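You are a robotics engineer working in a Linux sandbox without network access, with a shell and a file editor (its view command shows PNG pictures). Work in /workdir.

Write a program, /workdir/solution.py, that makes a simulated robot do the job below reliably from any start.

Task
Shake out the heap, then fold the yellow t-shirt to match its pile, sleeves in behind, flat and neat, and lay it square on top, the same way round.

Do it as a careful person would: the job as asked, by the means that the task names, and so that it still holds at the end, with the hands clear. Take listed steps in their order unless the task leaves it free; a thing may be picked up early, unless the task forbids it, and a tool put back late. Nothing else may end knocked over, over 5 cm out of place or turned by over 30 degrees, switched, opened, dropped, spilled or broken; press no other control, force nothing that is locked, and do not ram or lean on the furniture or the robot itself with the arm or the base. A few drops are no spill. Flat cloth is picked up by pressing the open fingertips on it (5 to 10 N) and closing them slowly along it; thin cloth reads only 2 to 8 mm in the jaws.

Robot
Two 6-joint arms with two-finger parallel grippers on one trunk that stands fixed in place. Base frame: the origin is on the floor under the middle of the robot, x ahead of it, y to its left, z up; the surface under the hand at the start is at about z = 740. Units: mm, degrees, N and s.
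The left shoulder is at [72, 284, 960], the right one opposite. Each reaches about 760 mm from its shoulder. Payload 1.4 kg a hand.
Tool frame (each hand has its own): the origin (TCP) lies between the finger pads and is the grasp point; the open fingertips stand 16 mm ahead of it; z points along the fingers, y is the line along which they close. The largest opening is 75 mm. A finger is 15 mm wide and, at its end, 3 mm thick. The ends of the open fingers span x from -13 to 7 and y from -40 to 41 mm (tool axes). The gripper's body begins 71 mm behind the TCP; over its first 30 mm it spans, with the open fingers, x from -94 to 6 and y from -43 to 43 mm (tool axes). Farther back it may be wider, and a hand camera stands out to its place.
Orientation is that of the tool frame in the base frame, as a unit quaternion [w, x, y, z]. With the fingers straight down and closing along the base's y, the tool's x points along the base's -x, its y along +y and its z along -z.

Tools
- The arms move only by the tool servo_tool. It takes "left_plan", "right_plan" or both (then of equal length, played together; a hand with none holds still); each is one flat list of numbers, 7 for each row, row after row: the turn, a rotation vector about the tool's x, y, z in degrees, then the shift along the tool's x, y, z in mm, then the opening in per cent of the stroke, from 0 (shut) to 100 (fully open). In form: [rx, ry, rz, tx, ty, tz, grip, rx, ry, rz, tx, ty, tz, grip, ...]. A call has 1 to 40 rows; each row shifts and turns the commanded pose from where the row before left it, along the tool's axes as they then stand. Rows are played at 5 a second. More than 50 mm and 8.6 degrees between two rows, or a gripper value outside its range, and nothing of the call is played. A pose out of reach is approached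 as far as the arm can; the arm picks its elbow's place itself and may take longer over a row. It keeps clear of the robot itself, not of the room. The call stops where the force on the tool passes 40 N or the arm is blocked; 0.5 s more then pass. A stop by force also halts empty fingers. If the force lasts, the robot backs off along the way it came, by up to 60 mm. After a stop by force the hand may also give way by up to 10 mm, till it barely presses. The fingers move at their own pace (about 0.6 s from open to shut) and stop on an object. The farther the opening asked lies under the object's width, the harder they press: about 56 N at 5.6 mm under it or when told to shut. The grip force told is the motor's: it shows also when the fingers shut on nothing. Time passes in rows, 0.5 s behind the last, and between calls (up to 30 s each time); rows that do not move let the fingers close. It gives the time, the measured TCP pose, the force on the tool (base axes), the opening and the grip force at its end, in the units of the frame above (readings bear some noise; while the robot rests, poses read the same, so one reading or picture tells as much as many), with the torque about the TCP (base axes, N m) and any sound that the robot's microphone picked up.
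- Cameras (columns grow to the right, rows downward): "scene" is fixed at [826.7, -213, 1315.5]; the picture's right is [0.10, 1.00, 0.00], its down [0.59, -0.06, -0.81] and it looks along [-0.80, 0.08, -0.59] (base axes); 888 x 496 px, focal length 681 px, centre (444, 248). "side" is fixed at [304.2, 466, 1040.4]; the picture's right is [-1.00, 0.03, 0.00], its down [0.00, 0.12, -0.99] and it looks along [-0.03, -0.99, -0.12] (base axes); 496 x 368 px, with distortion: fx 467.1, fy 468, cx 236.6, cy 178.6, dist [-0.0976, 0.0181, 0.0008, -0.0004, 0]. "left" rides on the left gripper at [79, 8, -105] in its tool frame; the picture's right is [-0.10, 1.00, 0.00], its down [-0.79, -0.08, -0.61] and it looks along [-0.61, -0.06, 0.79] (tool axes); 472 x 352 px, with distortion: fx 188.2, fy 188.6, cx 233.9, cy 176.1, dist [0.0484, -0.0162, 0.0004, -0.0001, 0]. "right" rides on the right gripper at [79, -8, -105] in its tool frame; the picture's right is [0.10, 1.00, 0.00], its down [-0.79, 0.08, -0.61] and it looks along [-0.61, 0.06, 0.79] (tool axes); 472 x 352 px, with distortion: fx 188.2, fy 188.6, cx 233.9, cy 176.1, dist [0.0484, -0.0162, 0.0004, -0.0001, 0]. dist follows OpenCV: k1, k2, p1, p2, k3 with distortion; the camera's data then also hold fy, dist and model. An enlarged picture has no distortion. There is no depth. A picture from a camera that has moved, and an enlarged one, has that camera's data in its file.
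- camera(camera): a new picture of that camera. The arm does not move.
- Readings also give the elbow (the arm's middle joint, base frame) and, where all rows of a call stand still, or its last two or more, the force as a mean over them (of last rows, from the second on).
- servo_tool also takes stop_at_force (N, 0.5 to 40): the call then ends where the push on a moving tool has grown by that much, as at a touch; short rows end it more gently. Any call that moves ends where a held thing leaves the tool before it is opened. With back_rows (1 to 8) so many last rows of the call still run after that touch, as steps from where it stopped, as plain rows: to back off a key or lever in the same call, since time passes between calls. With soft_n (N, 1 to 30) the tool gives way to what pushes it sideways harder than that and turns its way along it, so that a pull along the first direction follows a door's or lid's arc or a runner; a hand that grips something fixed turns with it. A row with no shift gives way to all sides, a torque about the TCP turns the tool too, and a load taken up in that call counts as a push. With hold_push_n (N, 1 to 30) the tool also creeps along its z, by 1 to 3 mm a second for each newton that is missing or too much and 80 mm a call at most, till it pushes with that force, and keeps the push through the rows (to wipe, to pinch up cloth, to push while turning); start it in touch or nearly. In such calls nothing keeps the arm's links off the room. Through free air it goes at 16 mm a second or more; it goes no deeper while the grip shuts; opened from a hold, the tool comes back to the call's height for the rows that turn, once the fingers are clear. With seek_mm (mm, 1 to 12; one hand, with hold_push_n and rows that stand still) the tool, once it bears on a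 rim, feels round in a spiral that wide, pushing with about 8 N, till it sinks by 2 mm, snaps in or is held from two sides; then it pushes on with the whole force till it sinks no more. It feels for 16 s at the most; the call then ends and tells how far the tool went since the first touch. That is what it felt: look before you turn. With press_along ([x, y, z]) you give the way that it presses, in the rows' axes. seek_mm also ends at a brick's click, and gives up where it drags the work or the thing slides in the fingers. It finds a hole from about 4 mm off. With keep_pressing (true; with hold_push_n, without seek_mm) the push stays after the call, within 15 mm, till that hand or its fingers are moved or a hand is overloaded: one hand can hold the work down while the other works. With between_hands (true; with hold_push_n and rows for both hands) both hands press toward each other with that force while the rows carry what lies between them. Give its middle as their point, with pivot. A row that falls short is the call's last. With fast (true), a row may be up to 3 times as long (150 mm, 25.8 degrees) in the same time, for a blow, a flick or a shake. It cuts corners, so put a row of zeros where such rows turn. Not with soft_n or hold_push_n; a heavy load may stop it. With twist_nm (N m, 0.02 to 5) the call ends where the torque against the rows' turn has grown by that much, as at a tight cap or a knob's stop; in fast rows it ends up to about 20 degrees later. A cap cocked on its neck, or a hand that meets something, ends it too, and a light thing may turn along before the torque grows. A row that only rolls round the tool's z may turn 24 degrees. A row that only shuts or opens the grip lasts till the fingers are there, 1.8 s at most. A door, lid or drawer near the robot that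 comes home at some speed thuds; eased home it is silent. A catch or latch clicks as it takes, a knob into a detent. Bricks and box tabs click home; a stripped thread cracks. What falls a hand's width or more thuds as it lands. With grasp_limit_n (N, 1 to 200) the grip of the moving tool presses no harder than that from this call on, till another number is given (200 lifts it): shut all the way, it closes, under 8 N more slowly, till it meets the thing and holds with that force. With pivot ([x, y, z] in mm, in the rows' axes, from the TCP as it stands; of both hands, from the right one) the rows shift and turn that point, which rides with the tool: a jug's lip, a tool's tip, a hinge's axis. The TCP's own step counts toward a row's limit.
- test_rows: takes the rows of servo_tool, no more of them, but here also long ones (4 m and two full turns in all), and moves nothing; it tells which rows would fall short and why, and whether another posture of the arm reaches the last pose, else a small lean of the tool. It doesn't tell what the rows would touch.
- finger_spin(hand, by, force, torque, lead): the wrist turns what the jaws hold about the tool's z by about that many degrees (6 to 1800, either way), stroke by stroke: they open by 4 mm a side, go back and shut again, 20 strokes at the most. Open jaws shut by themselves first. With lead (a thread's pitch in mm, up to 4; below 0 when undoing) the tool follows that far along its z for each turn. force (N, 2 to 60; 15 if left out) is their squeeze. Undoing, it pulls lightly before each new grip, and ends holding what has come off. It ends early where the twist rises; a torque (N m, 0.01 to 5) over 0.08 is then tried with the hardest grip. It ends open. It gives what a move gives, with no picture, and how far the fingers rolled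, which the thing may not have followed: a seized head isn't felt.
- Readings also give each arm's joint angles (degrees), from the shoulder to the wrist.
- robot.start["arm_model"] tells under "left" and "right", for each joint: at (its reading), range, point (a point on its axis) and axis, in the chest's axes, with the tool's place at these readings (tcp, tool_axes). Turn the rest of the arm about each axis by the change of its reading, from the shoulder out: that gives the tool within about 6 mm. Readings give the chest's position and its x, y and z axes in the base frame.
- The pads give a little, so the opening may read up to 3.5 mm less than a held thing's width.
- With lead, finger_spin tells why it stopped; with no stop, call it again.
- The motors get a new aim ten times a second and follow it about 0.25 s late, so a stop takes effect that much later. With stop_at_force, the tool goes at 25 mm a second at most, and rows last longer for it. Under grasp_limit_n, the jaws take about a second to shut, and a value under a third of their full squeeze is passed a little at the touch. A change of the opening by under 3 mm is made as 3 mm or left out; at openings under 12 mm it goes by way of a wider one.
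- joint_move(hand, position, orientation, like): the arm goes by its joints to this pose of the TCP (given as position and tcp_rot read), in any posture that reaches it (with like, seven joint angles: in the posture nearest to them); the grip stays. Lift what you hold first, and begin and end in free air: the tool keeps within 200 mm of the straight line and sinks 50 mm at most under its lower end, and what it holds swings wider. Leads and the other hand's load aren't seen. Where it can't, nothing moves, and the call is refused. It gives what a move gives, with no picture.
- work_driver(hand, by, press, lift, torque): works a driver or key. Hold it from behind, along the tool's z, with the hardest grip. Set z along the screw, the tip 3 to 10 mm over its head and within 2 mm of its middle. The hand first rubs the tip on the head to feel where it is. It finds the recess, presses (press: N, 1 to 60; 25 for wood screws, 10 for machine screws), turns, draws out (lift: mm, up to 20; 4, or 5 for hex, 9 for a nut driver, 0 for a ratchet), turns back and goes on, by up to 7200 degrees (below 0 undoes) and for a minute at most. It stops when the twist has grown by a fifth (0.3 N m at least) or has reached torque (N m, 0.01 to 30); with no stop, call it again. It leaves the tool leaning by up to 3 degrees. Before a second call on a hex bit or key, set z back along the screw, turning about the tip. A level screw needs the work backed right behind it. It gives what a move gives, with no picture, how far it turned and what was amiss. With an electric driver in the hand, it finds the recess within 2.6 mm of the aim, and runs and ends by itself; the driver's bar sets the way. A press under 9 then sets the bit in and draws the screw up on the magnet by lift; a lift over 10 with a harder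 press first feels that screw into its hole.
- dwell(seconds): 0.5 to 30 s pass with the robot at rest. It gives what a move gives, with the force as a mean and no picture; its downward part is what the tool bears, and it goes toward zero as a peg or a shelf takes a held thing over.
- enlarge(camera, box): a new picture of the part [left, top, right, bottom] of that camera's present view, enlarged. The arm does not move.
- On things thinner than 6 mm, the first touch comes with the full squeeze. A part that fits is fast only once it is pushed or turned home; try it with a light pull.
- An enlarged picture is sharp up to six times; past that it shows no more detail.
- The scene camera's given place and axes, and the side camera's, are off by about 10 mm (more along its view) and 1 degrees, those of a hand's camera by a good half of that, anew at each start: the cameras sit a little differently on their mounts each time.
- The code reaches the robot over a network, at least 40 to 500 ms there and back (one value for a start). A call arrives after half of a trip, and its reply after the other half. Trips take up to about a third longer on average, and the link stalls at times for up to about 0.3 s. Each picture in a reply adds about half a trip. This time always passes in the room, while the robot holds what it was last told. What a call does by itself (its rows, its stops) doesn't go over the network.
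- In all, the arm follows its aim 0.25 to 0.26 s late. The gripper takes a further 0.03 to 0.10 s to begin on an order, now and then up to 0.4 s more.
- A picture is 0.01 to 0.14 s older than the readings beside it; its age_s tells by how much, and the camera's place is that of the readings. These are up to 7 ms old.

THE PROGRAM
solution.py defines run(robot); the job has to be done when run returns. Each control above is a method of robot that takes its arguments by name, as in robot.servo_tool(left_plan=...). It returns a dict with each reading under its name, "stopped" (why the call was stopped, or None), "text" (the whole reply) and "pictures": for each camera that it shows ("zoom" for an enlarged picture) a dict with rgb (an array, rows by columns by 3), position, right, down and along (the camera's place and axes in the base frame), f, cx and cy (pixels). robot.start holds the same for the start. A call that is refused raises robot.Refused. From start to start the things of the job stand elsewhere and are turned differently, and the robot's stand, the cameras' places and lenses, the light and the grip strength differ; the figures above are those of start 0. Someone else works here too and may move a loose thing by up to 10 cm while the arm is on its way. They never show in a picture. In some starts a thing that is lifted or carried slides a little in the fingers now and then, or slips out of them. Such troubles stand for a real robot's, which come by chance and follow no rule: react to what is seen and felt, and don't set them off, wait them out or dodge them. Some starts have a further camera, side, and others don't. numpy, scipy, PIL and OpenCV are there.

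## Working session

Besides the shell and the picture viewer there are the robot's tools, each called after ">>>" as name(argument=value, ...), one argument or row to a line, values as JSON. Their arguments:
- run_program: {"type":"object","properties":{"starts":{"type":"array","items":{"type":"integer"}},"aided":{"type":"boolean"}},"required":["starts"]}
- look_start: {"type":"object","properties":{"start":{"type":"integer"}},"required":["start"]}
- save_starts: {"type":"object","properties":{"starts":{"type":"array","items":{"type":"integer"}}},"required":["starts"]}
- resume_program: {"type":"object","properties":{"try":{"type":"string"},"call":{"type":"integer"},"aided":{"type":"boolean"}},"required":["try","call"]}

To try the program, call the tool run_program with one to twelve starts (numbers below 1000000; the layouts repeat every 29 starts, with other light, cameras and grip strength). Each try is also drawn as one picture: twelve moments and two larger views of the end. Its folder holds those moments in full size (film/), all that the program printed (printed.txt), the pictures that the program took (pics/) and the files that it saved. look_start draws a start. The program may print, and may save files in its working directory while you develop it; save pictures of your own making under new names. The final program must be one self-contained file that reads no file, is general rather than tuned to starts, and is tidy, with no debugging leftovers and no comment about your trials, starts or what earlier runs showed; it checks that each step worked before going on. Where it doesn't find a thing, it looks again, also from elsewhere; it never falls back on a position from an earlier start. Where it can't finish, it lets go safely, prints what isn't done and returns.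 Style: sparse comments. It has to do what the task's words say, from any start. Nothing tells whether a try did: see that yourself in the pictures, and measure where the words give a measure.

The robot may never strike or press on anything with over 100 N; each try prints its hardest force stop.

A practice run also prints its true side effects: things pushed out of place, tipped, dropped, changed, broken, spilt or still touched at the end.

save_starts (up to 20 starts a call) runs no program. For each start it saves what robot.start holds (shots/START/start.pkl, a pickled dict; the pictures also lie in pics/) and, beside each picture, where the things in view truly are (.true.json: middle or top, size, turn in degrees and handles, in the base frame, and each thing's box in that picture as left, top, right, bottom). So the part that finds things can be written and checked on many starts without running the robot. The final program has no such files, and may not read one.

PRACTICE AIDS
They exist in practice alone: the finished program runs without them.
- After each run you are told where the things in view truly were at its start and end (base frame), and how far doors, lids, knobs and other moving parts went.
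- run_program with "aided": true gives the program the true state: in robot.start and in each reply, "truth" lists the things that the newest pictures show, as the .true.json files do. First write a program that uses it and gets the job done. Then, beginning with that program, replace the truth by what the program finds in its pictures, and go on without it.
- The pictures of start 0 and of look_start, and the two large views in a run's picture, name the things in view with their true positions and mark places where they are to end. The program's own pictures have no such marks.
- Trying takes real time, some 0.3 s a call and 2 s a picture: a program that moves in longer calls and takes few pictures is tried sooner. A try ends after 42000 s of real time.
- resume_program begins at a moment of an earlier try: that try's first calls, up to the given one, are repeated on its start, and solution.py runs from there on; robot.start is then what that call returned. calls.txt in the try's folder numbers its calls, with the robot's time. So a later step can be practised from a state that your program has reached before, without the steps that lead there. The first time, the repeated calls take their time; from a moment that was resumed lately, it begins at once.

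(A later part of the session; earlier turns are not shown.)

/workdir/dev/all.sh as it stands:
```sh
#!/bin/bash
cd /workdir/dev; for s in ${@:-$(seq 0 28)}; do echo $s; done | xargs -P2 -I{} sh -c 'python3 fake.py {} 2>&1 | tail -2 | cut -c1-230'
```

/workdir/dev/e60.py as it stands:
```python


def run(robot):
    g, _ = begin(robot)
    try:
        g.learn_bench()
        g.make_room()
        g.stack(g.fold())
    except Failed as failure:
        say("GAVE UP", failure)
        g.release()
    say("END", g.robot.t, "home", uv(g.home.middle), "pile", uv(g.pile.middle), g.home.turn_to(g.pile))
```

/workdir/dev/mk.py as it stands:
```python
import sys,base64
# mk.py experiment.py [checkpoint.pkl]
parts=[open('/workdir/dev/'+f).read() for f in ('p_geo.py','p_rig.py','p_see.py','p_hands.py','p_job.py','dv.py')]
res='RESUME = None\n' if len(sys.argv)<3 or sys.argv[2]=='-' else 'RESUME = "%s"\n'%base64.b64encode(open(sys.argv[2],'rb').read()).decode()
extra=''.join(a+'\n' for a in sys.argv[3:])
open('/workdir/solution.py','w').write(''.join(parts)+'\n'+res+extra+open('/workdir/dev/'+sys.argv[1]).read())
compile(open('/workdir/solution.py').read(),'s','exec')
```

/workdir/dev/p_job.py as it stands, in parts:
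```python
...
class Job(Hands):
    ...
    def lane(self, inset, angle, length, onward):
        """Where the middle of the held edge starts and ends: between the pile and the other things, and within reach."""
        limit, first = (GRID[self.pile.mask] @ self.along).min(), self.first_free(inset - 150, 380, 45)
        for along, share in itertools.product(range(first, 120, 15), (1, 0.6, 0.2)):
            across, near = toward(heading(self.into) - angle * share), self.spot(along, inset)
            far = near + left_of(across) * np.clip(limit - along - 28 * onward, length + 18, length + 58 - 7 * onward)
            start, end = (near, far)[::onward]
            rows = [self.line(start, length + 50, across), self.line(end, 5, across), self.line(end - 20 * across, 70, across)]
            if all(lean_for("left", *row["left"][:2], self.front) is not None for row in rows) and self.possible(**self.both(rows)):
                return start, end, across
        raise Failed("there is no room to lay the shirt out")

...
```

```bash
cd /workdir/dev; sed -i 's/start, end = (near, far)\[::onward\]/start, end = (near, far) if onward > 0 else (far, near)/' p_job.py; python3 mk.py e60.py && ./all.sh 5 0 3 2 6 21 16 26| sed 's/\(\.[0-9]\)[0-9]*/\1/g'; grep -h "lane" /tmp/fake{5,0,3,2,6,21}/log.txt | paste - -
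```

```text
start 5 ['FAILED the cloth is not where it was seen', 'GAVE UP a side of the shirt would not stay folded', 'END 173.1 home [455. 605.] pile [455. 605.] 0.0'] pushes 0 slides 3
start 0 ['END 308.3 home [472. 642.] pile [470. 643.] 3.5'] pushes 3 slides 4
start 3 ['END 288.5 home [510. 547.] pile [507. 550.] -0.6'] pushes 4 slides 2
start 2 ['END 286.0 home [376. 621.] pile [362. 622.] -1.1'] pushes 4 slides 2
start 6 ['END 313.1 home [415. 669.] pile [418. 666.] -0.3'] pushes 4 slides 4
start 21 ['END 325.7 home [338. 660.] pile [334. 658.] 1.9'] pushes 5 slides 4
start 16 ['END 303.1 home [472. 601.] pile [468. 592.] 3.2'] pushes 3 slides 4
start 26 ['END 303.1 home [472. 601.] pile [468. 592.] 3.2'] pushes 3 slides 4
    lane [243. 674.] [-142.  653.] 433.23	    lane [390. 674.] [-52. 617.] 267.5
    lane [329. 572.] [-55. 551.] 427.35	    lane [-55. 553.] [353. 546.] 266.12
    lane [329. 572.] [-55. 551.] 427.35	    lane [345. 612.] [-100.  518.] 264.8
    lane [274. 621.] [-110.  601.] 427.4	    lane [320. 662.] [-125.  568.] 266.58
    lane [284. 623.] [-100.  603.] 431.16	    lane [-40. 602.] [367. 581.] 270.78
    lane [275. 621.] [-110.  602.] 428.11	    lane [-50. 602.] [358. 595.] 265.85
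```

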